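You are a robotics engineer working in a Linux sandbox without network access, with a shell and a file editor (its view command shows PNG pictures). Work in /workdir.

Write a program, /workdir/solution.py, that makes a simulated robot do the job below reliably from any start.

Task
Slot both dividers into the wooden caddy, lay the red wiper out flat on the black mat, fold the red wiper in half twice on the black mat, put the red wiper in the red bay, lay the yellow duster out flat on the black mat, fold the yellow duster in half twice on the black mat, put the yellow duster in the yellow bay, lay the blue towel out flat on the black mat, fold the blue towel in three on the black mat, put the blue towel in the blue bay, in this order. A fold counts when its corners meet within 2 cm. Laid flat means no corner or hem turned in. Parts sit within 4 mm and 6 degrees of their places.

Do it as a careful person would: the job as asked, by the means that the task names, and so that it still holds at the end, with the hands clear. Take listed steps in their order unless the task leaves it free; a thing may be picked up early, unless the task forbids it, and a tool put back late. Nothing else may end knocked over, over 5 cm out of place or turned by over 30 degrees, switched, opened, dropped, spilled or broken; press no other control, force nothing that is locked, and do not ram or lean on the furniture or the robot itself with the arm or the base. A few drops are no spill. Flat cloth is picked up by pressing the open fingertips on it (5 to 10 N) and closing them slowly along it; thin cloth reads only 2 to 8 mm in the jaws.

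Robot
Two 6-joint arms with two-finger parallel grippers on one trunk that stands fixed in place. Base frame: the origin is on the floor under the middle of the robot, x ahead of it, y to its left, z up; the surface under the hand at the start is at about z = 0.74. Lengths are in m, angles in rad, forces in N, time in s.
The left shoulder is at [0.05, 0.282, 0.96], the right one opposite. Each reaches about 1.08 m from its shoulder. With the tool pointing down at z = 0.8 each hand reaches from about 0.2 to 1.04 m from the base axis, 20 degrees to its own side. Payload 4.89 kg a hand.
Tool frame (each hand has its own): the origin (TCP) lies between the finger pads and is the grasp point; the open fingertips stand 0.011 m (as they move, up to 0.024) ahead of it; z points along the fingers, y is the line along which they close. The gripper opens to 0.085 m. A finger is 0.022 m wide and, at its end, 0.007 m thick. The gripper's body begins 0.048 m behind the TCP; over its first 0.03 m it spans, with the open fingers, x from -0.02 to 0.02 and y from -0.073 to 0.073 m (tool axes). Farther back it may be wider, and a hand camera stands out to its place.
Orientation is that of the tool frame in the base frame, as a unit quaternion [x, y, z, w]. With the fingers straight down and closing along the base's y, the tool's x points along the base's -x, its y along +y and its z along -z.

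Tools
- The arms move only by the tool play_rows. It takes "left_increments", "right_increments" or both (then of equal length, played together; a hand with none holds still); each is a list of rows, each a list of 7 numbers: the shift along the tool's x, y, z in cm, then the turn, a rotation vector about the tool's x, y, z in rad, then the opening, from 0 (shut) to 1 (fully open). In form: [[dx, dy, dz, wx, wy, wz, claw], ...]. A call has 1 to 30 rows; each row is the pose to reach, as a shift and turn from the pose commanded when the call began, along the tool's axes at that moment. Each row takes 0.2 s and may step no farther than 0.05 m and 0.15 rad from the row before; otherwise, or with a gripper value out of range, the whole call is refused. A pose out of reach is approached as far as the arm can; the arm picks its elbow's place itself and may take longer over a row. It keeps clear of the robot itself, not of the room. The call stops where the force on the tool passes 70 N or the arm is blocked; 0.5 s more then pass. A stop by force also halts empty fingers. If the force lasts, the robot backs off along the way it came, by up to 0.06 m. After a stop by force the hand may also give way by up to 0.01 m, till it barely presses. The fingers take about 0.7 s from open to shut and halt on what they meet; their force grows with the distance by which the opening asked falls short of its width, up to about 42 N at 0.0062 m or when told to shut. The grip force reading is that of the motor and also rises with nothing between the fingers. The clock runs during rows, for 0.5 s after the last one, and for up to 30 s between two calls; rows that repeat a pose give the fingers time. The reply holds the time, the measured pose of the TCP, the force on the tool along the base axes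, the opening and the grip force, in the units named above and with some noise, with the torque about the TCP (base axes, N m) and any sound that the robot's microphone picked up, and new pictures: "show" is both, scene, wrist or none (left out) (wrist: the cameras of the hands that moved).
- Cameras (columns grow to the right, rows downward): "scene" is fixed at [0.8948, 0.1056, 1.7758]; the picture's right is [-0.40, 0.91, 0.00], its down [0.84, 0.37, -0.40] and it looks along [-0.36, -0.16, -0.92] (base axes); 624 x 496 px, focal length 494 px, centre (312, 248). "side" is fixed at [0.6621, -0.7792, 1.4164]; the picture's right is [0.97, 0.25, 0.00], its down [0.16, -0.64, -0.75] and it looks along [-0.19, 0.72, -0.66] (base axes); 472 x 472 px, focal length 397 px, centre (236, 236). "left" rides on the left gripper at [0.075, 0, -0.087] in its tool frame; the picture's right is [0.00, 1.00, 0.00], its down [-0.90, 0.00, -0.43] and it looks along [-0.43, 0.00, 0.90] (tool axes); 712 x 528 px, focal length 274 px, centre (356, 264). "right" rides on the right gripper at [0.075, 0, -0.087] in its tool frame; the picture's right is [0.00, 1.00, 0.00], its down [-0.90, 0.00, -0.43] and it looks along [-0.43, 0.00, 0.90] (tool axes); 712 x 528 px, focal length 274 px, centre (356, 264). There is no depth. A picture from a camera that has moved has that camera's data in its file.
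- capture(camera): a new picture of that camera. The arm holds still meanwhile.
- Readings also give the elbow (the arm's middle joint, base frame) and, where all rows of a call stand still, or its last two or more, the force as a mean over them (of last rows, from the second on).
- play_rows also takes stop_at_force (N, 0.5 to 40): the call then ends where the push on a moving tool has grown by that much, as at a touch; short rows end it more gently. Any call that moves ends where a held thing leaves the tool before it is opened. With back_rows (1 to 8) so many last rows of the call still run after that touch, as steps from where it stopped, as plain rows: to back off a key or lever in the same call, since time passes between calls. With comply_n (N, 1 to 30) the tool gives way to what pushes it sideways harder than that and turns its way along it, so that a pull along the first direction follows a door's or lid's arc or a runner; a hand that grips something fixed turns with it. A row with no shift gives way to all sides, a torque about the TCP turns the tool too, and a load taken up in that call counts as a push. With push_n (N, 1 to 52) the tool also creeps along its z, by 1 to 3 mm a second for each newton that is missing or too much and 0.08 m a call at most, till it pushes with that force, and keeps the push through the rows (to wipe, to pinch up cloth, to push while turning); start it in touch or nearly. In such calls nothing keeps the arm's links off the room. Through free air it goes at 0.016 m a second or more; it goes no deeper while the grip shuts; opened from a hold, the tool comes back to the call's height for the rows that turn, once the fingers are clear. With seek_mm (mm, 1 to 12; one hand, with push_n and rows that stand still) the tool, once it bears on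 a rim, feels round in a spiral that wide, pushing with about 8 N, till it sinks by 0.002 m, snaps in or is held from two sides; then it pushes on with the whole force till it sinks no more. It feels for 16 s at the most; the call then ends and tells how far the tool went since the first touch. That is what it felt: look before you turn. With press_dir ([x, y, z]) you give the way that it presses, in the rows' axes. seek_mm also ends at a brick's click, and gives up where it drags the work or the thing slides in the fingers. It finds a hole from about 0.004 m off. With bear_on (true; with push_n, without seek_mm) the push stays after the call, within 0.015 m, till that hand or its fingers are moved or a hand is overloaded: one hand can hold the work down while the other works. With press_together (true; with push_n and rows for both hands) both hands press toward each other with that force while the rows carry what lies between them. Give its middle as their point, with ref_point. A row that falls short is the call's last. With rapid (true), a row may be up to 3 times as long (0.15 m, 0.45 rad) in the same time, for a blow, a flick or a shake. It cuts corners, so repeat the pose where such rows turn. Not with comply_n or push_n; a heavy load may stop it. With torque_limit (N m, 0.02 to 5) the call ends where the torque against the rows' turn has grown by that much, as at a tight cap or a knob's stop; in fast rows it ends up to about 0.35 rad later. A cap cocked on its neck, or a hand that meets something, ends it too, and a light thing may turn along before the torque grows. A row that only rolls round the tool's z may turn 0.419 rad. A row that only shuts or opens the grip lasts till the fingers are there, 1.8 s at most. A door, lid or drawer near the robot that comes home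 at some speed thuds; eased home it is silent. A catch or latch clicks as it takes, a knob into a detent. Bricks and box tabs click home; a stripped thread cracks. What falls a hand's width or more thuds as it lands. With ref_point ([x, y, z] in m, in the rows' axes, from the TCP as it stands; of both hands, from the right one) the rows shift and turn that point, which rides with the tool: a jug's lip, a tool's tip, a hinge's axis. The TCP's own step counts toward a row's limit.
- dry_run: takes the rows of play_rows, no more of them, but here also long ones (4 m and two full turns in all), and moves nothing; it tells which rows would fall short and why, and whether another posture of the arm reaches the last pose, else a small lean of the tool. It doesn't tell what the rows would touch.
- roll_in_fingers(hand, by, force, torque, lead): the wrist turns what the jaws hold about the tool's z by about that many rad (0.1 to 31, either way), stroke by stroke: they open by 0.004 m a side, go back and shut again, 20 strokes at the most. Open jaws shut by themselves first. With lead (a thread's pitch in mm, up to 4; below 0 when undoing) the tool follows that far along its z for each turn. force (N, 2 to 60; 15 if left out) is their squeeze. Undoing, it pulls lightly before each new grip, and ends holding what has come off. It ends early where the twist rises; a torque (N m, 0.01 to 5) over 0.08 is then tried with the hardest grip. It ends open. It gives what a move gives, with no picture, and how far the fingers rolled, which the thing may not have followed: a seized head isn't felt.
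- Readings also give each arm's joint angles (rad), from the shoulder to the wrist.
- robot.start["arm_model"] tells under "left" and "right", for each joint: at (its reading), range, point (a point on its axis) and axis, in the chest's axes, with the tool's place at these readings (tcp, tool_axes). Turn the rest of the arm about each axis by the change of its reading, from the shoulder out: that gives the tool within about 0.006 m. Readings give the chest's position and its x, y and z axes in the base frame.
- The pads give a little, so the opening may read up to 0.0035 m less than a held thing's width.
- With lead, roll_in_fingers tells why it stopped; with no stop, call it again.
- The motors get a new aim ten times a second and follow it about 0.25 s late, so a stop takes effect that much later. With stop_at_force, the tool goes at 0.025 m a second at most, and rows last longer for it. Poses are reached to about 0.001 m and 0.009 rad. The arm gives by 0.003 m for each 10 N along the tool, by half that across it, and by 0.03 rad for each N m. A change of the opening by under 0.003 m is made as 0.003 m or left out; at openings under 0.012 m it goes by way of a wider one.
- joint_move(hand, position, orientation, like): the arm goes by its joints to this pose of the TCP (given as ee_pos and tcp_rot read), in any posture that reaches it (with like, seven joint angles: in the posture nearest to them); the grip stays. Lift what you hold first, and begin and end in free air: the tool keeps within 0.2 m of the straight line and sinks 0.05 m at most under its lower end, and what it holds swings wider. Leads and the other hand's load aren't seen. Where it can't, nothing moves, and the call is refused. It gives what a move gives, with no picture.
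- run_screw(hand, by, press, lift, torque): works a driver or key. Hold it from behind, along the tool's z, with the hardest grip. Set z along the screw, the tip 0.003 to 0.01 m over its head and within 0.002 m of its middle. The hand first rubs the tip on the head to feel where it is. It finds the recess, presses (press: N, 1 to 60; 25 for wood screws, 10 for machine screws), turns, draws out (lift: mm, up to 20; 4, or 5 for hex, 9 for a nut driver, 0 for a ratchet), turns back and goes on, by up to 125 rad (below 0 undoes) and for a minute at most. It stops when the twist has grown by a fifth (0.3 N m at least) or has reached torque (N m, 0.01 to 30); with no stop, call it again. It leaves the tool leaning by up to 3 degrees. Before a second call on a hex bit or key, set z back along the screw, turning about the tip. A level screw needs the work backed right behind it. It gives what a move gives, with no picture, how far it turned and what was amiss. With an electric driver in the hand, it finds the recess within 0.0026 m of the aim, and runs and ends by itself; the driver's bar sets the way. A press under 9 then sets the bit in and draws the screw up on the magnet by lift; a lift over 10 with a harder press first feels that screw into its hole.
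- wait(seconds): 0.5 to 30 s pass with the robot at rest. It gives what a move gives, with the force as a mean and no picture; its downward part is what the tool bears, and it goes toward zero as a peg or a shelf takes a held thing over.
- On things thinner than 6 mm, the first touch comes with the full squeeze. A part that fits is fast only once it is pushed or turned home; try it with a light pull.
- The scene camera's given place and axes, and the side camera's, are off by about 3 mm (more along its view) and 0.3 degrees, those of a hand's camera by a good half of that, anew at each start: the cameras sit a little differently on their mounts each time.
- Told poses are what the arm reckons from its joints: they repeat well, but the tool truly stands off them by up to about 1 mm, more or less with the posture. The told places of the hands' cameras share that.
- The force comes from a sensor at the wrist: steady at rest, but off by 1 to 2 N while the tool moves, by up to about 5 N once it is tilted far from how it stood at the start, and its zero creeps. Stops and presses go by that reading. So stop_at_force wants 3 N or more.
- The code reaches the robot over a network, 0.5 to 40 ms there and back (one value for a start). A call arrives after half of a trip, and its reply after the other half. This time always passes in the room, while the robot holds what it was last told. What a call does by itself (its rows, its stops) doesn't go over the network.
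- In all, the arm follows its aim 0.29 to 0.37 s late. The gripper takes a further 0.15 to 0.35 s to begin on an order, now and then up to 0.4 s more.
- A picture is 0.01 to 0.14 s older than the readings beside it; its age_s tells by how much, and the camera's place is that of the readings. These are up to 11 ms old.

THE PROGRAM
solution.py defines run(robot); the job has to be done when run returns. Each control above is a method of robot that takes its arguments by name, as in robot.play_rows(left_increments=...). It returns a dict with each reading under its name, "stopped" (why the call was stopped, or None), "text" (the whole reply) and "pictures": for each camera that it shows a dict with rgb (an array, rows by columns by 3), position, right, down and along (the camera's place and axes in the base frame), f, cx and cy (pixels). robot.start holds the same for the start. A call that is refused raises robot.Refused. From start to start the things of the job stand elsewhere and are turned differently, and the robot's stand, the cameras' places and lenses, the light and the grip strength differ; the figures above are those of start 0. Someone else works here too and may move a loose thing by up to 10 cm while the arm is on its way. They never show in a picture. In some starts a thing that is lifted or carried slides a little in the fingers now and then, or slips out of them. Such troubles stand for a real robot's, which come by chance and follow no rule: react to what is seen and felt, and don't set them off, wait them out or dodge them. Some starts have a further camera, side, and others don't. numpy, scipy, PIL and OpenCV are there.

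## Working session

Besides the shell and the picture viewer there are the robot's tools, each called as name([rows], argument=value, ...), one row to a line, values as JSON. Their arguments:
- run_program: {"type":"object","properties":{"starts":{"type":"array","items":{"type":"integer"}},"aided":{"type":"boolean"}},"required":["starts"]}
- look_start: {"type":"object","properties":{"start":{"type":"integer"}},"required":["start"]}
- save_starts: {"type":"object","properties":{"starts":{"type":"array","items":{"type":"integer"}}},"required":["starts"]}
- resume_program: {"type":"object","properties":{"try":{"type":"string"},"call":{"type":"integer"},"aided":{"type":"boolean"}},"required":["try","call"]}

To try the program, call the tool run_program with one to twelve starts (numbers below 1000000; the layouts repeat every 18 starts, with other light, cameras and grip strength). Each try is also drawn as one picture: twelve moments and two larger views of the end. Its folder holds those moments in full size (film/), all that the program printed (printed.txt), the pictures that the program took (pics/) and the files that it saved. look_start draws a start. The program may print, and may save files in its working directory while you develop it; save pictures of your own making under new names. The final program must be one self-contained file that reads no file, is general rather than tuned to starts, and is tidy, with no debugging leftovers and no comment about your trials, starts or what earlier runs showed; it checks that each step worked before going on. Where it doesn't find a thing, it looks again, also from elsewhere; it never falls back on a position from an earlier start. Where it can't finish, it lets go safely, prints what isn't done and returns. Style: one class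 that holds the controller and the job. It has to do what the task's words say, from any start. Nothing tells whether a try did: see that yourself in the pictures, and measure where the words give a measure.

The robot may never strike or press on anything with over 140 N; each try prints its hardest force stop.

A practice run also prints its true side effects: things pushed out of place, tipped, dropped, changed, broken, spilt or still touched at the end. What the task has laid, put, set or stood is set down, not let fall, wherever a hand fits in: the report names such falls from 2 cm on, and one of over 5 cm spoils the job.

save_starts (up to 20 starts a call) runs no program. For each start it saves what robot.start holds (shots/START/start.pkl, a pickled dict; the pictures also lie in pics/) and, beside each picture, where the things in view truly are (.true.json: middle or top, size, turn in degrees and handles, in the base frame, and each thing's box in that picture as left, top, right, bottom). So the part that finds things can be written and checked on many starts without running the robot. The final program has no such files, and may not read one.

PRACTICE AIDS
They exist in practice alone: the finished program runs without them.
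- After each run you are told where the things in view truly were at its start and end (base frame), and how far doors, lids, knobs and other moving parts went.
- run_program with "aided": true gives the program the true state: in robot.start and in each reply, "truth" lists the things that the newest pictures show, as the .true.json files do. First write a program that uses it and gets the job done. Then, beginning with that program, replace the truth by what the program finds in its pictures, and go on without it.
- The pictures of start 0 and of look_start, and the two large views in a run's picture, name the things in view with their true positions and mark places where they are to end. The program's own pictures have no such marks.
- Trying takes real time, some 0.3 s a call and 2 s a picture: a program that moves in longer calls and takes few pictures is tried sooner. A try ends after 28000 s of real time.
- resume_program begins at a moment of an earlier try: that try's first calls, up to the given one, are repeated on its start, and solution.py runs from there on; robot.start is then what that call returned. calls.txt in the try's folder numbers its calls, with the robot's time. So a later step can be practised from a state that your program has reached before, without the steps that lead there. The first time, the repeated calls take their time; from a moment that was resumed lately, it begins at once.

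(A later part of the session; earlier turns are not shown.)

```bash
cd /workdir; cat src/p3.py
```

```text
    # ------------------------------------------------------------------ handling cloth
    # A grip is a dict: the point to pinch, the direction "out" along which the fingers close (toward the
    # loose flap beside the ridge), and the yaw and pitch of the hand. It may also tell by how much the wrist
    # rolls toward "out", the slant at which the hand comes down, and how far it gives way as it closes,
    # so that one finger stays put.

    def surface(self, point):
        on_mat = np.abs(np.asarray(point[:2]) - self.mat[:2]).max() < MAT_SIZE / 2 + 0.02
        return self.mat[2] - (0 if on_mat else MAT_THICKNESS)

    @staticmethod
    def hem_grip(corner, side, inset=0.028):
        """The grip near a corner whose ridge runs beside the given one of its two hems."""
        along, across = corner["sides"][side], corner["sides"][1 - side]
        return dict(point=corner["point"] + along * HEM_INSET + across * inset, out=-across, give=across * PINCH / 2)

    def stances(self, hand, grip, goal, turn, leans=(0.0,)):
        """The (cost, yaw, pitch) with which a hand can take a grip and bring it to goal, turning by turn."""
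        if "yaw" in grip:
            options = [(self.unwound(hand, grip["point"], grip["yaw"]), grip["pitch"])]
        else:
            options = itertools.product(self.heading(grip["out"]) + np.pi * np.arange(-2.5, 3), leans)
        found = []
        for yaw, pitch in options:
            strain = max(abs(yaw - self.easy_yaw(hand, grip["point"])), abs(yaw + turn - self.easy_yaw(hand, goal)))
            if strain < 2.7 and all(self.reaches(hand, *self.tips(grip["point"], TABLE + z, yaw, pitch)) for z in (0, 0.07)):
                found.append((0.2 * strain + 3 * abs(pitch) + 0.3 * (pitch > 0), yaw, pitch))
        return sorted(found)

    def plan_pair(self, grips):
        """Give two grips the stances with which the hands get side by side untouched. Return the cost or None."""
        line = grips["left"]["point"] - grips["right"]["point"]
        turn, span = self.wrap(np.pi / 2 - self.heading(line)), np.linalg.norm(line)
        middle = grips["right"]["point"] + line / 2
        choices = [self.stances(hand, grips[hand], self.mat + [0, SIDE[hand] * span / 2, 0], turn, (0, -0.3, 0.3))
                   for hand in HANDS]
        for choice in sorted(itertools.product(*choices), key=lambda pair: pair[0][0] + pair[1][0]):
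            room = min(self.clearance({
                hand: self.tips(middle + SIDE[hand] * span / 2 * self.toward(self.heading(line) + turn * f),
                                TABLE, yaw + turn * f, pitch)
                for hand, (_, yaw, pitch) in zip(HANDS, choice)}) for f in (0, 0.3, 0.6, 1))
            if room > 0.022:
                for hand, (_, yaw, pitch) in zip(HANDS, choice):
                    grips[hand] = dict(grips[hand], yaw=yaw, pitch=pitch)
                return choice[0][0] + choice[1][0] + 0.2 * abs(turn)
        return None

    @staticmethod
    def middle(grips):
        return np.mean([grip["point"] for grip in grips.values()], axis=0)

    def abreast(self, first, second):
        """Grips for both hands that close across the line between two points; close together, they lean apart."""
        right, left = sorted((first, second), key=lambda point: point[1] + 0.3 * point[0])
        line = self.unit(left - right)
        pitch = -float(np.clip((0.15 + 0.02 * abs(line[0]) - self.distance(left, right)) * 4.2, 0, 0.42))
        return {hand: dict(point=point, out=SIDE[hand] * line, pitch=pitch,
                           yaw=self.wrap(self.heading(line) - np.pi / 2) - SIDE[hand] * np.pi / 2)
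                for hand, point in zip(HANDS, (left, right))}

    def hold_at(self, hand, grip, height, gap=None):
        """The waypoint for a grip at a height over the mat; the wrist leans further where the reach asks for it."""
        yaw, lean = self.within_twist(hand, grip["point"], grip["yaw"]), grip["out"] * grip.get("roll", 0)
        poses = [self.tips(grip["point"], self.mat[2] + height, yaw, grip["pitch"] + more, gap, lean)
                 for more in (0, -0.1, 0.1, -0.2, 0.2, -0.3, 0.3)]
        return next((pose for pose in poses if self.reaches(hand, *pose)), poses[0])

    def feasible(self, grips):
        poses = {hand: self.hold_at(hand, grip, 0) for hand, grip in grips.items()}
        return all(self.reaches(hand, *pose) for hand, pose in poses.items()) and self.clearance(poses) > 0.004

    def stage(self, grips):
        """Bring the hands over their grips; if one is to stand before the other, they come one by one."""
        poses = {hand: self.hold_at(hand, grips[hand], 0.11) if hand in grips else self.aside(hand) for hand in HANDS}
        if len(grips) == 2 and abs(self.unit(poses["left"][0] - poses["right"][0])[0]) > 0.5:
            (pos, rot, _), now = poses["right"], self.pos["right"]
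            clear = min(self.pos["left"][1] - 0.26, poses["left"][0][1] - 0.26, pos[1] - 0.1)
            self.move({"left": [self.pos["left"], poses["left"]],
                       "right": [np.array([now[0], min(now[1], clear), now[2]]), (np.array([max(pos[0], 0.38), clear, pos[2]]), rot)]},
                      **BRISK)
        self.move({hand: [pose] for hand, pose in poses.items()}, **BRISK)

    def leave(self, hands=HANDS):
        """Open the hands, lift them off the cloth and part them. Taut cloth clings to them, so they first draw together."""
        room = self.clearance({hand: (self.pos[hand], self.rot[hand]) for hand in HANDS})
        closer = self.unit((self.pos["right"] - self.pos["left"])[:2]) * np.clip(room / 2, 0.003, 0.008) * (len(hands) - 1)
        routes = {}
        for hand in hands:
            slack = self.pos[hand] + self.at(SIDE[hand] * closer, 0.018)
            top = self.at(slack, max(slack[2], TABLE + 0.11))
            routes[hand] = [self.pos[hand] + UP * 0.01, *[(slack, None, max(self.gap[hand], 0.034))] * 3,
                            top, top + [0, -0.08 * (hand == "right"), 0.035]]
        self.move(routes)
        line = self.unit(self.pos["right"] - self.pos["left"])
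        if min(self.force(hand) @ line * SIDE[hand] for hand in HANDS) > 3:
            self.move({hand: [route[-2], *[(route[1][0] + self.at(SIDE[hand] * closer, 0), None, 0.06)] * 5, *route[-2:]]
                       for hand, route in routes.items()})

    def approach(self, grips, gap, layers=1):
        """Bring the open fingertips down to just over the cloth."""
        self.move({hand: [self.hold_at(hand, dict(grip, point=grip["point"] - grip.get("slant", 0) * min(height, 0.024)),
                                       self.surface(grip["point"]) - self.mat[2] - self.retreat(gap) + height, gap)
                          for height in (0.068, 0.024, 0.012, 0.002 + 0.0012 * layers)] for hand, grip in grips.items()})

    def press(self, grips, force, stroke=0.0, gap=NARROW):
        """Press the fingertips on the cloth, and stroke outward a little if asked to."""
        self.approach(grips, gap, 2)
        shifts = [0] * 5 + [stroke / 2, stroke, stroke - 0.003, stroke - 0.003] * int(stroke > 0)
        self.play({hand: [(self.pos[hand] + self.at(grip["out"] * shift, 0), self.rot[hand], gap) for shift in shifts]
                   for hand, grip in grips.items()}, push_n=force)

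    def gather(self, grips, gap, narrowed, layers):
        """Press the open fingertips on the cloth and close them along it."""
        self.approach(grips, gap, layers)
        self.play({hand: [(self.pos[hand] + self.at(grip.get("give", (0, 0)), 0) * shut, self.rot[hand], narrowed if shut else gap)
                          for shut in (0, 0, 0, 0, 1, 1)] for hand, grip in grips.items()}, True, push_n=6)

    def lifts(self, grips):
        """Lift a little. True if all hands hold."""
        self.move({hand: [self.pos[hand] + UP * 0.02] for hand in grips}, may_slip=True)
        self.tag += ' o' + '/'.join(f'{self.opening(h) * 1000:.1f}' for h in grips)  #D
        return all(self.holds(hand) for hand in grips)

    def pinch(self, grips, gap=PINCH, layers=1):
        self.gather(grips, gap, 0.0, layers)
        return self.lifts(grips)

    def close_on(self, grips, height):
        """Stop pressing and close on gathered cloth at a height over the mat; that way its layers stay together."""
        poses = {hand: self.hold_at(hand, grip, height) for hand, grip in grips.items()}
        self.move({hand: [self.pos[hand] + UP * 0.004, pose, pose] for hand, pose in poses.items()}, may_slip=True)
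        self.move({hand: [(*pose[:2], 0.0)] * 2 for hand, pose in poses.items()}, may_slip=True)
        return self.lifts(grips)

    def release(self, grips, gap=0.05):
        """Open the fingers while they press on the cloth; the outer one draws the pinched ridge flat again."""
        self.play({hand: [(self.pos[hand], self.rot[hand], 0)] * 4 for hand in grips}, may_slip=True, push_n=5)
        gaps = np.linspace(0, gap, int(gap / 0.007))
        self.play({hand: [(self.pos[hand] + self.at(grip["out"] * wide / 2, -self.retreat(wide)), self.rot[hand], ahead)
                          for wide, ahead in zip(gaps, [*gaps[1:], gap])] for hand, grip in grips.items()})
        self.rise(grips)

    def put_back(self, grips):
        """Undo a pinch where it was made."""
        self.move({hand: [self.pos[hand] - UP * 0.016] for hand in grips}, may_slip=True)
        self.release({hand: dict(grip, out=grip["out"] * ("give" in grip)) for hand, grip in grips.items()})

    def carry(self, grips, path, **options):
        """Move the hands as one through (middle, turn, height over the mat[, roll]). Return the grips as they then are."""
        grips = {hand: dict(grip, point=(self.pos[hand] + self.rot[hand].apply(UP * FINGERTIP))[:2])
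                 for hand, grip in grips.items()}
        routes, moved = {hand: [] for hand in grips}, {}
        for (middle, turn, height, *roll), (hand, grip) in itertools.product(path, grips.items()):
            spin = self.spin(turn).as_matrix()[:2, :2]
            moved[hand] = dict(grip, point=middle + spin @ (grip["point"] - self.middle(grips)),
                               yaw=grip["yaw"] + turn, out=spin @ grip["out"], roll=sum(roll))
            routes[hand].append(self.hold_at(hand, moved[hand], height))
        self.move(routes, **options)
        return moved

    def trail(self, grips, origin, way, path, step=0.025):
        """Draw held cloth in the direction way, through (distance from origin, height over the mat, roll)."""
        grips = {hand: dict(grip, out=way) for hand, grip in grips.items()}
        return self.carry(grips, [(origin + way * along, 0, height, roll) for along, height, roll in path], step=step)

    def lift(self, grips, goal, height):
        """Lift with both hands, swinging them round each other until they are side by side."""
        start, turn = self.middle(grips), self.wrap(np.pi / 2 - self.heading(grips["left"]["point"] - grips["right"]["point"]))
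        return self.carry(grips, [(start + (goal - start) * f, turn * f, height * f ** 0.6) for f in (1 / 3, 2 / 3, 1)])

    def tauten(self, most):
        """Draw the hands apart until the cloth between them pulls, then ease off. True if it did pull."""
        pulled = self.move({hand: [self.pos[hand] + [0, SIDE[hand] * most / 2, 0]] for hand in HANDS},
                           step=0.003, stop_at_force=3)
        pull = (self.force("right") - self.force("left"))[1] / 2
        self.tag += f' d{(self.pos["left"][1] - self.pos["right"][1]) * 1000:.0f} F{pull:.0f}' + '' * pulled + '?' * (not pulled)  #D
        ease = 0.002 + 0.0005 * np.clip(pull, 0, 12)
        self.move({hand: [self.pos[hand] - [0, SIDE[hand] * ease, 0]] for hand in HANDS})
        return pulled
```

```bash
cd /workdir; cat src/p5.py; cat src/dbg.py
```

```text
    # ------------------------------------------------------------------ laying a cloth out flat

    def runway(self, way, along=None):
        """A place on the line along which a cloth is dragged onto the mat, toward +x or -x; by default its start."""
        along = (-0.23 if way > 0 else -0.29) if along is None else along
        return np.array([np.clip(self.mat[0] + way * along, 0.21, 0.76), min(self.mat[1] + 0.008, 0.16)])

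    def drag_down(self, grips, way):
        """Drag the cloth that hangs between both hands over the mat's edge, which turns out a tucked hem, and let go."""
        start = self.runway(way)
        self.carry(grips, [(start, 0, height) for height in (0.29, 0.25)], beat=SWING)
        path = [(start + AHEAD * way * 0.08, 0, 0.205), (self.runway(way, 0.055 + 0.025 * way), 0, 0.028)]
        self.carry(grips, path + [(self.runway(way, 0.11), 0, height) for height in (0.009, 0.004)], step=0.035)
        self.release(grips)

    def rock(self, grips, upper):
        """Let the cloth hang from one hand for a moment, so that a flap that is folded along its diagonal falls open."""
        middle, half = np.mean(list(self.pos.values()), 0) - UP * FINGERTIP, self.distance(*self.pos.values()) / 2 - 0.002
        routes = {hand: [] for hand in HANDS}
        for tilt, (hand, grip) in itertools.product((0.45, 0.9, 0.9, 0.9, 0.9, 0.45, 0), grips.items()):
            out, lower = np.array([0, SIDE[hand]]), hand != upper
            point, z = middle[:2] + out * half * np.cos(tilt), middle[2] + half * np.sin(tilt) * (1.4 - 2 * lower)
            yaw = self.within_twist(hand, point, grip["yaw"], 2.96 - 0.4 * tilt * lower)
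            routes[hand].append(self.tips(point, z, yaw, grip["pitch"], None, out * tilt * 0.5 * lower))
        self.move(routes, may_slip=True, **BRISK)

    def spread_out(self, grips, way, upper=None):
        grips = self.lift(grips, self.runway(way) if upper is None else self.mat[:2] + AHEAD * 0.05, 0.28)
        self.tauten(max(0.28 - self.distance(*self.pos.values()), 0.02))
        if upper:
            self.rock(grips, upper)
        self.drag_down(grips, way)

    def best_pair(self, colour, outline, corners, last):
        """The best way to take a cloth by two neighbouring corners, as (cost, grips, way), or None.

        It prefers a hem of the full length, and another one than that which was last laid down, the given way.
        """
        found = []
        for first, second in itertools.permutations([corner for corner in corners if corner["doubt"] < 2.5], 2):
            line = second["point"] - first["point"]
            span, run = np.linalg.norm(line), (second["index"] - first["index"]) % len(outline) / 1000
            astray = np.arccos(np.clip([first["sides"][0] @ line / span, -second["sides"][1] @ line / span], -1, 1))
            in_line = span > 0.205 and astray.max() < 0.3
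            if not 0.18 < span < 0.295 or astray.max() > 0.9 or not (in_line or 0.225 < run < 0.33):
                continue
            doubt = first["doubt"] + second["doubt"] + astray.sum() + 1.5 * (last * line[1] > 0.15)
            doubt += np.clip(150 * (max(CLOTHS[colour]) - 0.012 - span), 0, 2)
            for way in (1, -1):
                grips = dict(zip(HANDS[::-way], (self.hem_grip(first, 1), self.hem_grip(second, 0))))
                if way * line[1] > -0.03 and all(self.can_pinch(grip) for grip in grips.values()):
                    cost = self.plan_pair(grips)
                    if cost is not None:
                        found.append((0.3 * cost + doubt + 0.15 * way, grips, way))
        return min(found, key=lambda option: option[0], default=None)

    def can_pinch(self, grip):
        """Whether both fingers stand on the same level and clear of the caddy."""
        fingers = [grip["point"] + way * 0.026 * grip["out"] - self.mat[:2] for way in (1, -1)]
        on_mat = [np.abs(finger).max() < MAT_SIZE / 2 + 0.005 for finger in fingers]
        return on_mat[0] == on_mat[1] and all(finger[1] > -0.16 or finger[0] > 0.3 for finger in fingers)

    def first_grip(self, outline, corners):
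        """The left hand's grip on the most promising tip of a crumpled cloth."""
        middle, found = outline.mean(0), []
        for corner in corners:
            for side in (0, 1):
                grip = self.hem_grip(corner, side)
                if corner["doubt"] > 2.5 or corner["runs"][1 - side] < 0.045:
                    inward = self.unit(self.unit(sum(corner["sides"])) + self.unit(middle - corner["point"]))
                    grip = dict(point=corner["point"] + inward * 0.03, out=self.left_of(inward) if side else -inward)
                grip["body"] = self.heading(sum(corner["sides"]))
                turn = self.wrap(-np.pi / 2 - grip["body"])
                for cost, yaw, pitch in self.stances("left", grip, self.mat, turn, (0, -0.2, 0.2, -0.4, 0.4, -0.6))[:1]:
                    cost += min(corner["doubt"], 4) - 12 * self.distance(corner["point"], middle)
                    cost += 3 * (not self.can_pinch(grip)) - 5 * min(corner["runs"][1 - side], 0.08)
                    cost += sum(2 for point in self.missed if self.distance(point, grip["point"]) < 0.02)
                    found.append((cost, dict(grip, yaw=yaw, pitch=pitch)))
        if not found:
            raise RuntimeError("no tip of the cloth is in reach")
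        return min(found, key=lambda option: option[0])[1]

    def lay_down(self, second, pinched):
        """Lay down a cloth that the second hand has just taken in the air, face up if the left hand still has its pinch."""
        yaws = {hand: self.unwound(hand, self.pos[hand], self.yaw(self.rot[hand])) for hand in HANDS}
        body = pinched["body"] + yaws["left"] - pinched["yaw"] if pinched else 0
        way = -1 if np.cos(body) > 0 else 1
        grips = {hand: dict(yaw=yaw - self.wrap(yaw - np.pi / 2, np.pi), pitch=0.0, out=AHEAD * way) for hand, yaw in yaws.items()}
        if pinched:
            yaw = yaws["left"] + self.wrap(self.heading([-way, -1]) - body)
            grips["left"].update(yaw=yaw, out=self.toward(self.heading(pinched["out"]) + yaw - pinched["yaw"]) * ("give" in pinched))
        self.tag += f' b{np.degrees(self.wrap(body + np.pi / 2)):.0f}' * bool(pinched)  #D
        self.rock(grips, second)
        self.drag_down(grips, way)

    def open_up(self, colour, outline, corners):
        """Lift a crumpled cloth, pass it on until it hangs by a corner, and spread it between that and a second one."""
        grip = self.first_grip(outline, corners)
        self.mark('S', [grip])  #D
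        if not self.pinch({"left": grip}, 0.038):
            self.missed.append(grip["point"])
            return self.put_back({"left": grip})
        self.missed = []
        self.go("left", self.pos["left"] + self.at(self.unit(self.mat[:2] - grip["point"]) * 0.08, 0.2))
        holder, missed = "left", []
        for count in range(6):
            views, hand = self.scan(colour, holder), OTHER[holder]
            lowest, shoulder = self.lowest_tip(views), self.best_shoulder(views, missed)
            by_corner = np.linalg.norm(lowest["point"]) > 0.29 and shoulder and len(missed) < 2
            target = shoulder if by_corner or (shoulder and count == 2) else dict(lowest, deep=0.034 if missed else 0.022)
            if not self.nip(holder, target):
                missed.append(target["point"])
            if self.holds(hand):
                if by_corner and self.holds(holder):
                    return self.lay_down(hand, grip)
                self.move({holder: [(None, None, 0.06), self.pos[holder] + [0, SIDE[holder] * 0.06, 0.06]]})
                holder, missed, grip = hand, [], None
        raise RuntimeError("no second corner of the cloth could be taken")

    def survey(self, colour, outline):
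        """How a nearly flat cloth falls short of its shape: at its corners, along its LINES and anywhere on its hems."""
        quad = self.facing(self.fit_quad(outline), 0)
        tips = outline[np.linalg.norm(outline[:, None] - quad, axis=2).argmin(0)]
        lengths = np.array([self.distance(tips[i], tips[j]) for i, j in LINES])
        size = CLOTHS[colour][::1 if lengths[:4] @ [-1, 1, -1, 1] > 0 else -1]
        ring = np.float32(quad * 1000)
        return dict(quad=quad, tips=tips, lacking=np.linalg.norm(quad - tips, axis=1),
                    short=np.r_[size, size, [np.hypot(*size)] * 2] - lengths,
                    astray=max(abs(cv2.pointPolygonTest(ring, (1000 * x, 1000 * y), True)) for x, y in outline[::4]) / 1000)

    def on_mat(self, outline):
        return np.abs(outline - self.mat[:2]).max() < MAT_SIZE / 2 + 0.002

    def lies_lengthwise(self, colour, outline):
        """Whether the long hems of an oblong cloth run away from the robot; then the hands cannot fold it side by side."""
        quad = self.facing(self.fit_quad(outline), 0)
        along, across = self.distance(quad[:2].mean(0), quad[2:].mean(0)), self.distance(quad[1:3].mean(0), quad[::3].mean(0))
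        return np.ptp(CLOTHS[colour]) > 0 and along > max(across, 0.263)

    def stretch(self, first, second, middle, amount):
        """Come down on two corners from the middle, which lays them flat if they stand up, and draw them apart."""
        grips = {hand: dict(grip, slant=1.25 * self.unit(grip["point"] - middle) * [abs(grip["out"][1]) > 0.5, 1])
                 for hand, grip in self.abreast(first, second).items()}
        self.stage(grips)
        self.press(grips, 3, min(amount / 2 + 0.003, 0.012))
        self.leave()

    def smooth(self, colour, outline):
        """Work the last flaws out of a cloth that is spread on the mat. Return its outline and whether it lies flat."""
        tries = np.zeros(len(LINES))
        for count in range(7):
            if count:
                outline = self.look_at_cloth(colour)
            flaws = self.survey(colour, outline)
            self.note('FLAT', np.int32(flaws["short"] * 1000), np.int32(flaws["lacking"] * 1000), int(flaws["astray"] * 1000))  #D
            tucked = count > 1 and flaws["short"][:4].max() > 0.022
            if tucked or flaws["lacking"].max() > (0.018 if count > 1 else 0.024) or flaws["short"][:4].max() > 0.034:
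                return outline, False
            middle = flaws["quad"].mean(0)
            pleated = (flaws["lacking"] > 0.009) * (count > 0)      # such a corner is drawn out by its very tip
            points = [tip + self.unit(middle - tip) * inset
                      for tip, inset in zip(flaws["tips"], np.where(pleated, 0.005, 0.022 - flaws["lacking"] / 2))]
            needs = np.r_[flaws["short"][:4], flaws["short"][4:] - flaws["short"][:3:-1] + 0.002]
            amounts = np.maximum(needs, flaws["lacking"][np.array(LINES)].max(1) + 0.1 * needs)
            urges = (amounts - 0.005 * tries) * [self.feasible(self.abreast(points[i], points[j])) for i, j in LINES]
            worst = urges.argmax()
            if urges[worst] < 0.0065 or count == 6:
                break
            tries[worst] += 1
            self.note('ACT', f's{worst}:{needs[worst] * 1000:.0f}')  #D
            self.stretch(*(points[i] for i in LINES[worst]), middle, amounts[worst])
        return outline, self.on_mat(outline) and max(flaws["lacking"].max(), flaws["astray"], needs.max() - 0.003) < 0.0095

    def lay_flat(self, colour):
        """Lay a cloth out flat on the mat and return its outline."""
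        spreadings = way = 0    # how often in a row the cloth has been taken by two corners, and which way it then went
        for _ in range(24):
            try:
                outline = self.look_at_cloth(colour)
                share = self.area(outline) / np.prod(CLOTHS[colour])
                spread = share > 0.85 and self.area(self.fit_quad(outline)) < self.area(outline) + 0.003
                if spread and self.on_mat(outline) and not self.lies_lengthwise(colour, outline):
                    outline, flat = self.smooth(colour, outline)
                    if flat and not self.lies_lengthwise(colour, outline):
                        return outline
                corners = self.corners(outline)
                pair = self.best_pair(colour, outline, corners, way) if share > (0.56, 0.72, 0.8, 9)[spreadings] else None
                spreadings += 1
                if not pair:
                    spreadings = way = 0
                    self.open_up(colour, outline, corners)
                    continue
                _, grips, way = pair
                self.mark('P', grips.values())  #D
                if self.pinch(grips):
                    upper = min(HANDS, key=lambda hand: self.distance(grips[hand]["point"], outline.mean(0)))
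                    self.spread_out(grips, way, upper if share < 0.78 else None)
                else:
                    self.put_back(grips)
            except RuntimeError as trouble:
                self.set_down(trouble)
        raise RuntimeError(f"the {colour} cloth does not come to lie flat")

    def set_down(self, trouble):
        """After trouble: lower any cloth still held onto the mat, open and get the hands clear."""
        print(f"trouble: {trouble}")
        self.note('TROUBLE', trouble); self.tag += ' !'  #D
        holding = [hand for hand in HANDS if self.holds(hand) and self.opening(hand) < 0.012]
        if not holding:
            return self.leave()
        for hand in set(HANDS) - set(holding):
            self.go(hand, gap=max(self.opening(hand) + 0.015, PINCH))
            self.rise(HANDS, 0.15)
            self.move({hand: [self.pos[hand] + [0, SIDE[hand] * 0.08, 0.03], self.aside(hand)]})
        self.rise(holding, 0.3)
        shift = self.mat - np.mean([self.pos[hand] for hand in holding], axis=0)
        routes = {hand: [] for hand in holding}
        for hand, (ahead, height) in itertools.product(holding, ((-0.04, 0.3), (0.08, 0.04))):
            pos = self.at(self.pos[hand] + shift + [ahead, 0, 0], self.mat[2] + height)
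            yaw = self.unwound(hand, self.pos[hand], self.yaw(self.rot[hand]))
            routes[hand].append((pos, self.spin(self.within_twist(hand, pos, yaw, 2.5) - yaw) * self.rot[hand]))
        self.move(routes, may_slip=True)
        return self.leave(holding)

import os, pickle, time, traceback
NAMES={'red':'red wiper','yellow':'yellow duster','blue':'blue towel'}
class TimeUp(BaseException): pass
class Rec:
    cap=1e9
    def __init__(s, r):
        s.r=r; s.start=r.start; s.Refused=r.Refused; s.f=open('log.txt','w'); s.n=0; s.T={}; s.take(r.start); s.clock=r.start.get('clock',0)
    def take(s,rep):
        for x in rep.get('truth') or []: s.T[x['name']]=x
    def log(s,*a):
        print(*a,file=s.f,flush=True)
    def __getattr__(s,name):
        def call(**kw):
            if s.clock>s.cap: raise TimeUp
            try: rep=getattr(s.r,name)(**kw)
            except Exception as e:
                s.log('REFUSED',name,e); raise
            s.n+=1; s.take(rep); s.clock=rep.get('clock',s.clock)
            o={k:v for k,v in kw.items() if 'incre' not in k}
            line=f"#{s.n} {s.clock:.1f} {name if name!='play_rows' else ''}{o if o else ''}"
            for h in ('left','right'):
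                if (h+'_increments' in kw or name=='wait' or kw.get('hand')==h) and h+'_ee_pos' in rep:
                    line+=f" | {h[0].upper()} {rep[h+'_ee_pos']} F{rep[h+'_wrist_force']} o{rep[h+'_opening']*1000:.1f}".replace(', ',',')+(' T'+str(rep[h+'_torque']) if 'push_n' in kw else '')
            if rep.get('stopped'): line+=' STOP '+str(rep['stopped'])[:110]
            extra=[l for l in rep.get('text','').split('\n') if not l.startswith(('clock','left_','right_','chest','left joints','right joints','stopped in','stops so far'))]
            if extra and name!='capture': line+=' TXT '+' / '.join(extra)[:300]
            s.log(line)
            for c,p in (rep.get('pictures') or {}).items():
                q=dict(p); q['rgb']=cv2.imencode('.png',p['rgb'])[1]
                pickle.dump({'pic':q,'truth':rep.get('truth')},open(f'c{s.n:03d}_{c}.pkl','wb'))
            return rep
        return call
class Dbg(CaddyJob):
    tag=''
    def note(s,*a):
        s.robot.log('  *',*[np.round(x,4).tolist() if isinstance(x,(np.ndarray,float)) else x for x in a])
    V=(.056,.037,.008)
    def px(s,p): return tuple(int(round(x)) for x in ((np.array(p[:2])-s.view[1])*1000)[::-1])
    def draw(s,c,colour):
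        im=np.ascontiguousarray(s.view[0][...,::-1]*255).clip(0,255).astype(np.uint8); t=s.robot.T.get(NAMES[colour]); s.lasttag=tag=s.tag; s.tag=''; s.colour=colour
        if c is not None:
            for p in c[::3]: cv2.circle(im,s.px(p),0,(255,255,255))
            for k in s.corners(c):
                if k['doubt']<4: cv2.putText(im,f"{k['doubt']:.1f}",s.px(k['point']-s.unit(sum(k['sides']))*0.02-[0,0.015]),0,0.6,(0,255,0),2,cv2.LINE_AA)
            tag+=f' A{s.area(c)*1e4:.0f}'
        if t:
            for i,p in enumerate(t['own_corners']):
                cv2.circle(im,s.px(p),3,(255,255,0),-1); cv2.putText(im,str(i),s.px(p),0,0.6,(255,255,0),2,cv2.LINE_AA)
            tag+=f" {t['lies_open']*100:.0f}%"
            s.note('truth',colour,t['lies_open'],t['top_z'],t['own_corners'])
        s.note('SEE',colour,tag)
        cv2.putText(im,f"{s.robot.n}{tag}",(5,40),0,0.65,(0,255,255),2,cv2.LINE_AA)
        s.im=im; s.imname=f'v{s.robot.n:03d}.jpg'; cv2.imwrite(s.imname,im)
    def mark(s,text,grips):
        for g in grips:
            for w in(1,-1):
                f=g['point']+w*0.024*g['out']; n=s.left_of(g['out'])*0.011; cv2.line(s.im,s.px(f-n),s.px(f+n),(255,0,255),4)
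        cv2.putText(s.im,text,(115,540),0,1.2,(255,0,255),3); cv2.imwrite(s.imname,s.im); s.note('ACT',text)
    def hung(s,view,pic,colour,top,across,found):
        s.colour=colour
        im=np.ascontiguousarray(view.transpose(1,0,2)[::-1,::-1,::-1]*255).clip(0,255).astype(np.uint8); P=lambda q:(int(round(210-q[0]*1000)),int(round(-q[1]*1000)))
        for c in found[:1]:
            for q in c[::4]: cv2.circle(im,P(q),0,(0,0,0))
        t=s.robot.T.get(NAMES[colour]); u=s.unit((top-pic['position'])[:2])
        for i,p in enumerate(t['own_corners'] if t else []):
            d=np.array(p)-pic['position']; q=pic['position']+d*((top-pic['position'])[:2]@u)/(d[:2]@u)-top
            c=(255,255,0) if (np.array(p)-top)[:2]@u<0 else (255,0,255); cv2.circle(im,P((q@across,q[2])),2,c,-1); cv2.putText(im,str(i),P((q@across,q[2])),0,0.5,c,1,cv2.LINE_AA)
        if t: s.note('HANG',top,s.yaw(s.rot['left']),s.yaw(s.rot['right']),t['own_corners'])
        if s.tag: s.note('SEE',colour,s.tag)
        im=im[90:400,105:315].copy(); cv2.putText(im,f'{s.robot.n}{s.tag}',(2,14),0,0.5,(0,255,0),1,cv2.LINE_AA); s.tag=''
        s.imname=f'h{s.robot.n:03d}.jpg'; cv2.imwrite(s.imname,im)
    def aimed(s,hand,p,target):
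        if 'seen' in target:
            f,q=target['seen']; im=cv2.imread(f); cv2.circle(im,(int(105-q[0]*1000),int(-90-q[1]*1000)),10,(0,200,0),2); cv2.imwrite(f,im)
        s.note('ACT',('Sh' if 'seen' in target else 'Lo')+f"{np.linalg.norm(target['point'])*1000:.0f}")
        return
        pic=s.picture(hand); T=np.array(s.robot.T[NAMES[s.colour]]['own_corners']); i=np.linalg.norm(T-p,axis=1).argmin()
        s.note('RES',i,np.round(s.spin(-s.yaw(s.rot[hand])).apply(T[i]-p)*1000).astype(int))
        im=pic['rgb'][...,::-1].copy(); cv2.circle(im,tuple(s.project(pic,p).astype(int).tolist()),6,(0,255,0),2)
        for q in T: cv2.circle(im,tuple(np.clip(s.project(pic,q),-99,999).astype(int).tolist()),3,(255,255,0),-1)
        cv2.imwrite(f'h{s.robot.n:03d}.jpg',im[::-1,::-1][60:460,206:506])
    way=np.array([1.,0])
    def offs(s):
        if not s.robot.T: return ''
        t=s.robot.T[NAMES[s.colour]]; T=np.array(t['own_corners']); D=np.linalg.norm(T[:,None]-T[None],axis=2)*1000; air=t['top_z']>0.84
        if not air and s.colour!='blue': T=T[np.argsort(T[:,2],kind='stable')]; D=np.linalg.norm(T[:,None]-T[None],axis=2)*1000
        Q=np.c_[-T[:,2] if air else T[:,:2]@-s.way,T[:,:2]@s.left_of(-s.way)]*1000; f=lambda v:'%d,%d'%tuple(np.round(v))
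        if s.colour=='blue' or D.max()<150: txt=' '.join(f(q-Q.mean(0)) for q in Q)+('' if s.colour=='blue' or air else f' ={D.max():.0f}')
        else: o=np.argsort(-T[:,1]); txt=' '.join(n+f(Q[max(p)]-Q[min(p)]) for n,p in (('L',o[:2]),('R',o[2:])))
        return txt+('' if air else f" h{(t['top_z']-0.744)*1000:.0f}")
    def spy(s,tag,way=None):
        if way is not None: s.way=way
        if not s.robot.T: return
        for cam in ('left','right','scene'):
            s.robot.T.pop(NAMES[s.colour],0); s.picture(cam)
            if NAMES[s.colour] in s.robot.T: return s.note('FOLD',tag,s.offs())
    def snap(s,cam,p='g'):
        im=s.picture(cam)['rgb'][230:410,266:446,::-1]; im=cv2.resize(np.uint8(np.clip(im,0,1)**.7*255),(360,360),interpolation=cv2.INTER_CUBIC)
        cv2.imwrite(f'{p}{s.robot.n:03d}.jpg',im)
    def hem(s,ends):
        t=s.robot.T.get(NAMES[s.colour]); e=''
        if t: T=np.array(t['own_corners']); T=T[np.argsort(T[:,2])[:2]]; e=f'/{s.distance(*T)*1000:.0f} e{s.distance(T.mean(0),np.mean(ends,0))*1000:.0f}'
        s.note('FOLD',f'hem a{(np.mean(ends,0)-s.mat[:2])[0]*1000:.0f} s{s.distance(*ends)*1000:.0f}{e}')
    def close(s,pic,c,txt):
        im=np.ascontiguousarray(s.top_view(pic,c,0.165,0.0005)[...,::-1]*255).clip(0,255).astype(np.uint8)
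        for p in s.robot.T[NAMES[s.colour]]['own_corners'] if s.robot.T else []:
            cv2.circle(im,tuple(int(x) for x in ((p[:2]-c[:2]+0.165)*2000)[::-1]),3,(255,255,0),-1)
        cv2.putText(im,txt,(5,650),0,1,(0,255,255),2,cv2.LINE_AA); cv2.imwrite(f'f{s.robot.n:03d}.jpg',im)
    def judge(s,sides,flaws):
        s.note('FOLD','Q'+'/'.join('%d'%x for x in sides*1000)+f" a{flaws['astray']*1000:.0f}"+s.lasttag,s.offs()); os.remove(s.imname)
        s.close(s.view[2],s.at(flaws['quad'].mean(0),s.mat[2]+0.003),s.offs())
    def inbay(s,pic,c):
        s.note('FOLD','BAY'+s.tag,s.offs()); s.tag=''; s.close(pic,c,s.offs())
    def held(s,tag):
        txt=tag+' F%.0f'%s.force('right')[2]
        if s.robot.T:
            s.picture('right'); pos=s.measured('right')[0]; t=min((s.robot.T[n+' divider'] for n in SLOTS if n+' divider' in s.robot.T),key=lambda t:s.distance(t['centre'],pos))
            txt+=' '+','.join('%.0f'%x for x in (t['centre']-pos)*1000)+f" t{t['tilt']} z{(t['foot_top_z'][0]-0.7)*1000:.0f}"
        s.note('RES',txt)
STARTS=[[0.5426, 0.2492, 1.0047], [0.5435, 0.1382, 1.0821], [0.6012, 0.3192, 1.0434], [0.5409, 0.1473, 1.0404], [0.5166, 0.2174, 1.0913], [0.6286, 0.2641, 1.0818], [0.6659, 0.305, 1.0062], [0.5519, 0.0977, 1.0902], [0.6188, 0.2939, 1.0737], [0.5923, 0.3202, 1.0646], [0.6824, 0.3433, 1.0726], [0.5719, 0.2745, 1.0612], [0.5277, 0.1916, 1.0394], [0.5976, 0.3557, 0.9914], [0.5326, 0.1744, 1.0662], [0.5139, 0.2244, 1.0403], [0.658, 0.2508, 1.086], [0.598, 0.4542, 1.0277]]
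def startno(robot): return int(np.argmin(np.linalg.norm(np.array(STARTS)-robot.start['left_ee_pos'],axis=1)))
def resumed(robot,E):
    r=Rec(robot); s=E(r); s.picture('left'); s.picture('scene'); s.mat=np.array(r.T['black mat']['top']); s.caddy=np.r_[r.T['wooden caddy']['centre'][:2],0]
    s.colour=min((c for c in NAMES if NAMES[c] in r.T),key=lambda c:s.distance(r.T[NAMES[c]]['centre'],s.mat)); return r,s
def shot(s):
    ims=[]
    for cam in HANDS:
        im=s.picture(cam)['rgb'][250:390,311:401,::-1]; ims.append(cv2.resize(np.uint8(np.clip(im,0,1)**.7*255),(180,280),interpolation=cv2.INTER_CUBIC))
    im=np.hstack(ims); txt=f'g{s.G()*1000:.0f}'+s.tag[-9:]; s.note('FOLD',txt); cv2.putText(im,txt,(5,270),0,.7,(255,255,0),2,cv2.LINE_AA); cv2.imwrite(f'r{s.robot.n:03d}.jpg',im)
Dbg.shot=shot
```

```bash
cd /workdir; cat src/e116.py src/e112.py src/x117.py src/build.py dev/v.sh dev/ed.py dev/folds.py dev/flat.py; cat src/p4.py
```

```text
class E(Dbg):
    n=0
    def lay_flat(s,colour):
        s.colour=colour; o=Dbg.lay_flat(s,colour); s.n+=1; s.robot.cap=min(max(s.robot.cap,s.robot.clock+110),CAP+80); s.V=VS[(s.k+s.n)%len(VS)]; s.note('FOLD',f'V{(s.k+s.n)%len(VS)}'+colour[0]); return o
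    def folded(s,colour,size,slack): return Dbg.folded(s,colour,size,(.022,.02))
def run(robot):
    k=startno(robot); r=Rec(robot); s=E(r); r.cap=CAP; s.k=k
    try:
        s.find_mat(); s.find_caddy()
        for colour in ORDER(k): s.put_away(colour); s.note('RES','stowed',int(r.clock))
    except TimeUp: pass
    except Exception: r.log(traceback.format_exc())
class E(Dbg):
    def lay_flat(s,colour):
        s.colour=colour; o=Dbg.lay_flat(s,colour); s.robot.cap=min(max(s.robot.cap,s.robot.clock+120),CAP+100); return o
def run(robot):
    r=Rec(robot); s=E(r); r.cap=CAP
    try: s.work()
    except TimeUp: pass
    except Exception: r.log(traceback.format_exc())
class E(Dbg):
    def folded(s,colour,size,slack): return Dbg.folded(s,colour,size,(.05,.05))
def run(robot):
    r,s=resumed(robot,E); s.V=V; s.mounts={'left':np.array([-0.0004, 0.0033, -0.0021]),'right':np.array([0.0004, 0.0004, 0.0009])}; s.colour=c='yellow'
    try:
        q=s.folded(c,np.array([.256,.129]),0); s.fold_again(s.facing(q,np.pi/2)); q=s.folded(c,np.array([.13,.13]),0)
    except Exception: r.log(traceback.format_exc())
import sys,glob
parts=''.join(open(f).read() for f in sorted(glob.glob('/workdir/src/p[0-9].py')))
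if len(sys.argv)>1:
    out=parts+open('/workdir/src/dbg.py').read()+''.join(open('/workdir/src/'+f).read() for f in sys.argv[1].split('+'))
else:
    out=''.join(l for l in parts.splitlines(True) if not l.rstrip().endswith('#D'))
compile(out,'solution.py','exec')
open(sys.argv[2] if len(sys.argv)>2 else '/workdir/solution.py','w').write(out)
cd /workdir; python3 src/build.py $1; shift; for a in "$@"; do echo "$a" >> solution.py; done
def sub(p,*pairs):
    p='/workdir/src/'+p; s=open(p).read()
    for a,b in zip(pairs[::2],pairs[1::2]):
        if isinstance(a,tuple): i=s.index(a[0]); j=s.index(a[1],i+1) if a[1] else len(s); s=s[:i]+b+s[j:]
        else:
            assert a in s,a
            s=s.replace(a,b)
    open(p,'w').write(s)
import sys,glob
for r in sorted(glob.glob('/workdir/runs/'+sys.argv[1]+'*'),key=lambda r:int(r.split('start')[1])):
    print(r.split('start')[1]+':',' | '.join(l[9:].strip() for l in open(r+'/log.txt') if l.startswith('  * FOLD')))
import sys,subprocess,re
for l in subprocess.run(['python3','/workdir/dev/sum.py',sys.argv[1]],capture_output=True,text=True).stdout.split('\n'):
    l=re.sub(r'\[(over|A|B|in) [^\]]*\] |\[\[.*?\]\] |\[done long \d+\] ','',l); l=re.sub(r'TROUBLE the corners.*?meet','X',l); l=l.replace('TROUBLE a pose is out of reach','REACH').replace('TROUBLE no second corner of the cloth could be taken','NO2')
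    l=re.sub(r' n0\.[0-9]','-',l); l=re.sub(r' (o[\d./]+|n[\d.]+|d\d+|F-?\d+\??|b-?\d+|!)(?= |$)','',l); l=re.sub(r' \|Lo\d+','l',l); l=re.sub(r' \|Sh\d+','h',l); l=re.sub(r'\|s\d:\d+ ','s',l); l=l.replace('%','').replace('|','').replace('P ','P')
    print(l[:700])
    # ------------------------------------------------------------------ a cloth that hangs from one hand
    # Places on it are reckoned from the holding hand, in axes that turn with that hand.

    @staticmethod
    def peg(holder, z=1.29):
        """Where a hand holds up a cloth for the other one."""
        return np.array([0.6, SIDE[holder] * 0.03, z])

    def level(self, hand):
        """Fingers nearly level and pointing at the hanging cloth, the camera under them."""
        return self.down(-SIDE[hand] * 1.05, -1.35)

    def side_view(self, colour, holder):
        """The hanging cloth as the other hand sees it, on the upright plane (across, up) through the holding hand."""
        pic, (top, rot) = self.picture(OTHER[holder]), self.measured(holder)
        across = self.at(self.left_of(self.unit((top - pic["position"])[:2])), 0)
        ticks = np.linspace(-0.21, 0.21, 421)
        view = self.sample(pic, top + ticks[:, None, None] * across + (ticks[None, :, None] - 0.21) * UP)
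        mask = self.colour_mask(view, colour, 0.2)
        found = [outline for outline in self.outlines(mask, np.array([0, -0.21]), 0.21, least=0.001)
                 if np.abs(outline[outline[:, 1] > -0.16, 0]).min(initial=1) < 0.04]
        self.hung(view, pic, colour, top, across, found)  #D
        if not found:
            raise RuntimeError("the cloth slipped out of the hand")
        inside = cv2.fillPoly(np.zeros((421, 421), np.uint8), [np.int32((found[0] + [0.21, 0.42])[:, ::-1] * 1000 + 0.5)], 1)
        back = self.spin(-self.yaw(rot))
        return dict(outline=found[0], outside=ndimage.distance_transform_edt(inside == 0) / 1000,
                    eye=back.apply(pic["position"] - top), across=back.apply(across),
                    name=self.imname,  #D
                    )

    def scan(self, colour, holder):
        """Turn the hanging cloth in front of the other hand's camera and return the views."""
        hand, top, views = OTHER[holder], self.peg(holder), []
        rot = self.level(hand)
        yaw = -SIDE[holder] * np.pi / 2
        self.move({holder: [(top, self.down(yaw))] * 2,
                   hand: [(self.at(top - rot.apply(UP * 0.195), 0.985), rot, JAW)]}, beat=SWING, **BRISK)
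        top[2] = min(top[2], 0.945 - self.side_view(colour, holder)["outline"][:, 1].min())
        for index in range(1, 7):
            self.move({holder: [(top, self.down(yaw + SIDE[holder] * index * np.pi / 6))] * 2})
            views.append(self.side_view(colour, holder))
        self.views = views  #D
        return views

    @staticmethod
    def misfit(views, points):
        """How far points lie outside of the cloth's outlines, at the worst."""
        worst = 0
        for view in views:
            rays = points - view["eye"]
            seen = view["eye"] - rays * (view["eye"][:2] @ view["eye"][:2] / (rays[:, :2] @ view["eye"][:2]))[:, None]
            cells = [1000 * (seen @ view["across"] + 0.21), 1000 * (seen[:, 2] + 0.42)]
            worst = np.maximum(worst, ndimage.map_coordinates(view["outside"], cells, order=1, mode="nearest"))
        return worst

    def locate(self, views, view, point):
        """The place in space of a point on the outline of one view."""
        seen = point[0] * view["across"] + point[1] * UP
        places = seen + np.linspace(-0.1, 0.1, 101)[:, None] * self.unit(seen - view["eye"])
        misfit = self.misfit(views, places)
        return places[misfit < misfit.min() + 0.001].mean(0)

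    def lowest_tip(self, views):
        """The lowest point of the hanging cloth, with the level direction in which its tip is broadest."""
        tips = [view["outline"][view["outline"][:, 1].argmin()] for view in views]
        widths = [np.ptp(view["outline"][np.linalg.norm(view["outline"] - tip, axis=1) < 0.03, 0])
                  for view, tip in zip(views, tips)]
        point = np.median([self.locate(views, view, tip) for view, tip in zip(views, tips)], axis=0)
        broadest = self.heading(sum(width * self.toward(2 * self.heading(view["across"])) for view, width in zip(views, widths))) / 2
        return dict(point=point, headings=(broadest, broadest + np.pi), up=0.013)

    def best_shoulder(self, views, missed):
        """The point on the hanging cloth's lower hem that stands out nearest to a side corner, or None."""
        found = []
        for view in views:
            for corner in self.corners(view["outline"]):
                outward = -self.unit(sum(corner["sides"]))
                point = self.locate(views, view, corner["point"])
                if abs(outward[0]) > 0.3 and outward[1] < 0.3 and 0.175 < np.linalg.norm(point) < 0.3:
                    out = view["across"] * np.sign(outward[0])
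                    across = point + UP * 0.01 - out * 0.015 + np.linspace(-0.04, 0.04, 81)[:, None] * np.cross(UP, out)
                    bulk = np.sum(self.misfit(views, across) < 0.002) / 1000
                    cost = (max(np.linalg.norm(point), 0.215) + 0.5 * bulk + 0.0006 * max(corner["angle"], 80)
                            + 4 * self.misfit(views, point[None])[0]
                            + sum(0.05 for place in missed if np.linalg.norm(place - point) < 0.025))
                    found.append(dict(point=point, headings=(self.heading(out),), up=0.01, deep=0.024, cost=cost,
                                      seen=(view["name"], corner["point"]),  #D
                                      ))
        return min(found, default=None, key=lambda one: one["cost"] - 0.01 * min(3, sum(
            np.linalg.norm(one["point"] - other["point"]) < 0.012 for other in found)))

    def nip(self, holder, target):
        """Take a point of the hanging cloth with the other hand and bring the hands side by side. True if both hold."""
        hand = OTHER[holder]
        rot = self.level(hand)
        ahead = self.at(self.toward(self.yaw(rot)), 0)
        top = self.peg(holder, min(self.peg(holder)[2], 0.96 - target["point"][2]))
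        yaw = min((self.unwound(holder, top, self.yaw(rot) + np.pi - heading) for heading in target["headings"]),
                  key=lambda yaw: abs(yaw - self.easy_yaw(holder, top)))
        yaw = self.within_twist(holder, top, yaw)
        place = top + self.spin(yaw).apply(target["point"]) + UP * target["up"] + ahead * (target["deep"] - FINGERTIP)
        self.move({holder: [(top, self.down(yaw))], hand: [(place - ahead * 0.13, rot, 0.046)]}, beat=SWING, **BRISK)
        self.move({hand: [place - ahead * 0.05]})
        self.aimed(hand, top + self.spin(yaw).apply(target["point"]), target)  #D
        self.move({hand: [place, place, (None, None, 0.0)]}, step=0.025)
        self.tag += f' n{self.opening(hand) * 1000:.1f}'  #D
        if not self.holds(hand):
            self.go(hand, place - ahead * 0.1, gap=0.04)
            return False
        line = top - place
        span = max(np.linalg.norm(line) - 0.03, 0.17)
        routes = {holder: [], hand: []}
        for f in (1 / 3, 2 / 3, 1):
            middle = (1 - f) * (place + line / 2) + f * np.array([0.6, 0, 1.1])
            half = self.unit((1 - f) * self.unit(line) + f * np.array([0, SIDE[holder], 0])) * span / 2
            turn = f * (SIDE[holder] * np.pi / 2 - self.yaw(rot))
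            routes[holder].append((middle + half, self.down(self.within_twist(holder, middle + half, yaw + turn))))
            routes[hand].append((middle - half, self.down(self.yaw(rot) + turn, -1.35 * (1 - f ** 2))))
        self.move(routes)
        self.tauten(0.1)
        return all(self.holds(hand) for hand in HANDS)
```

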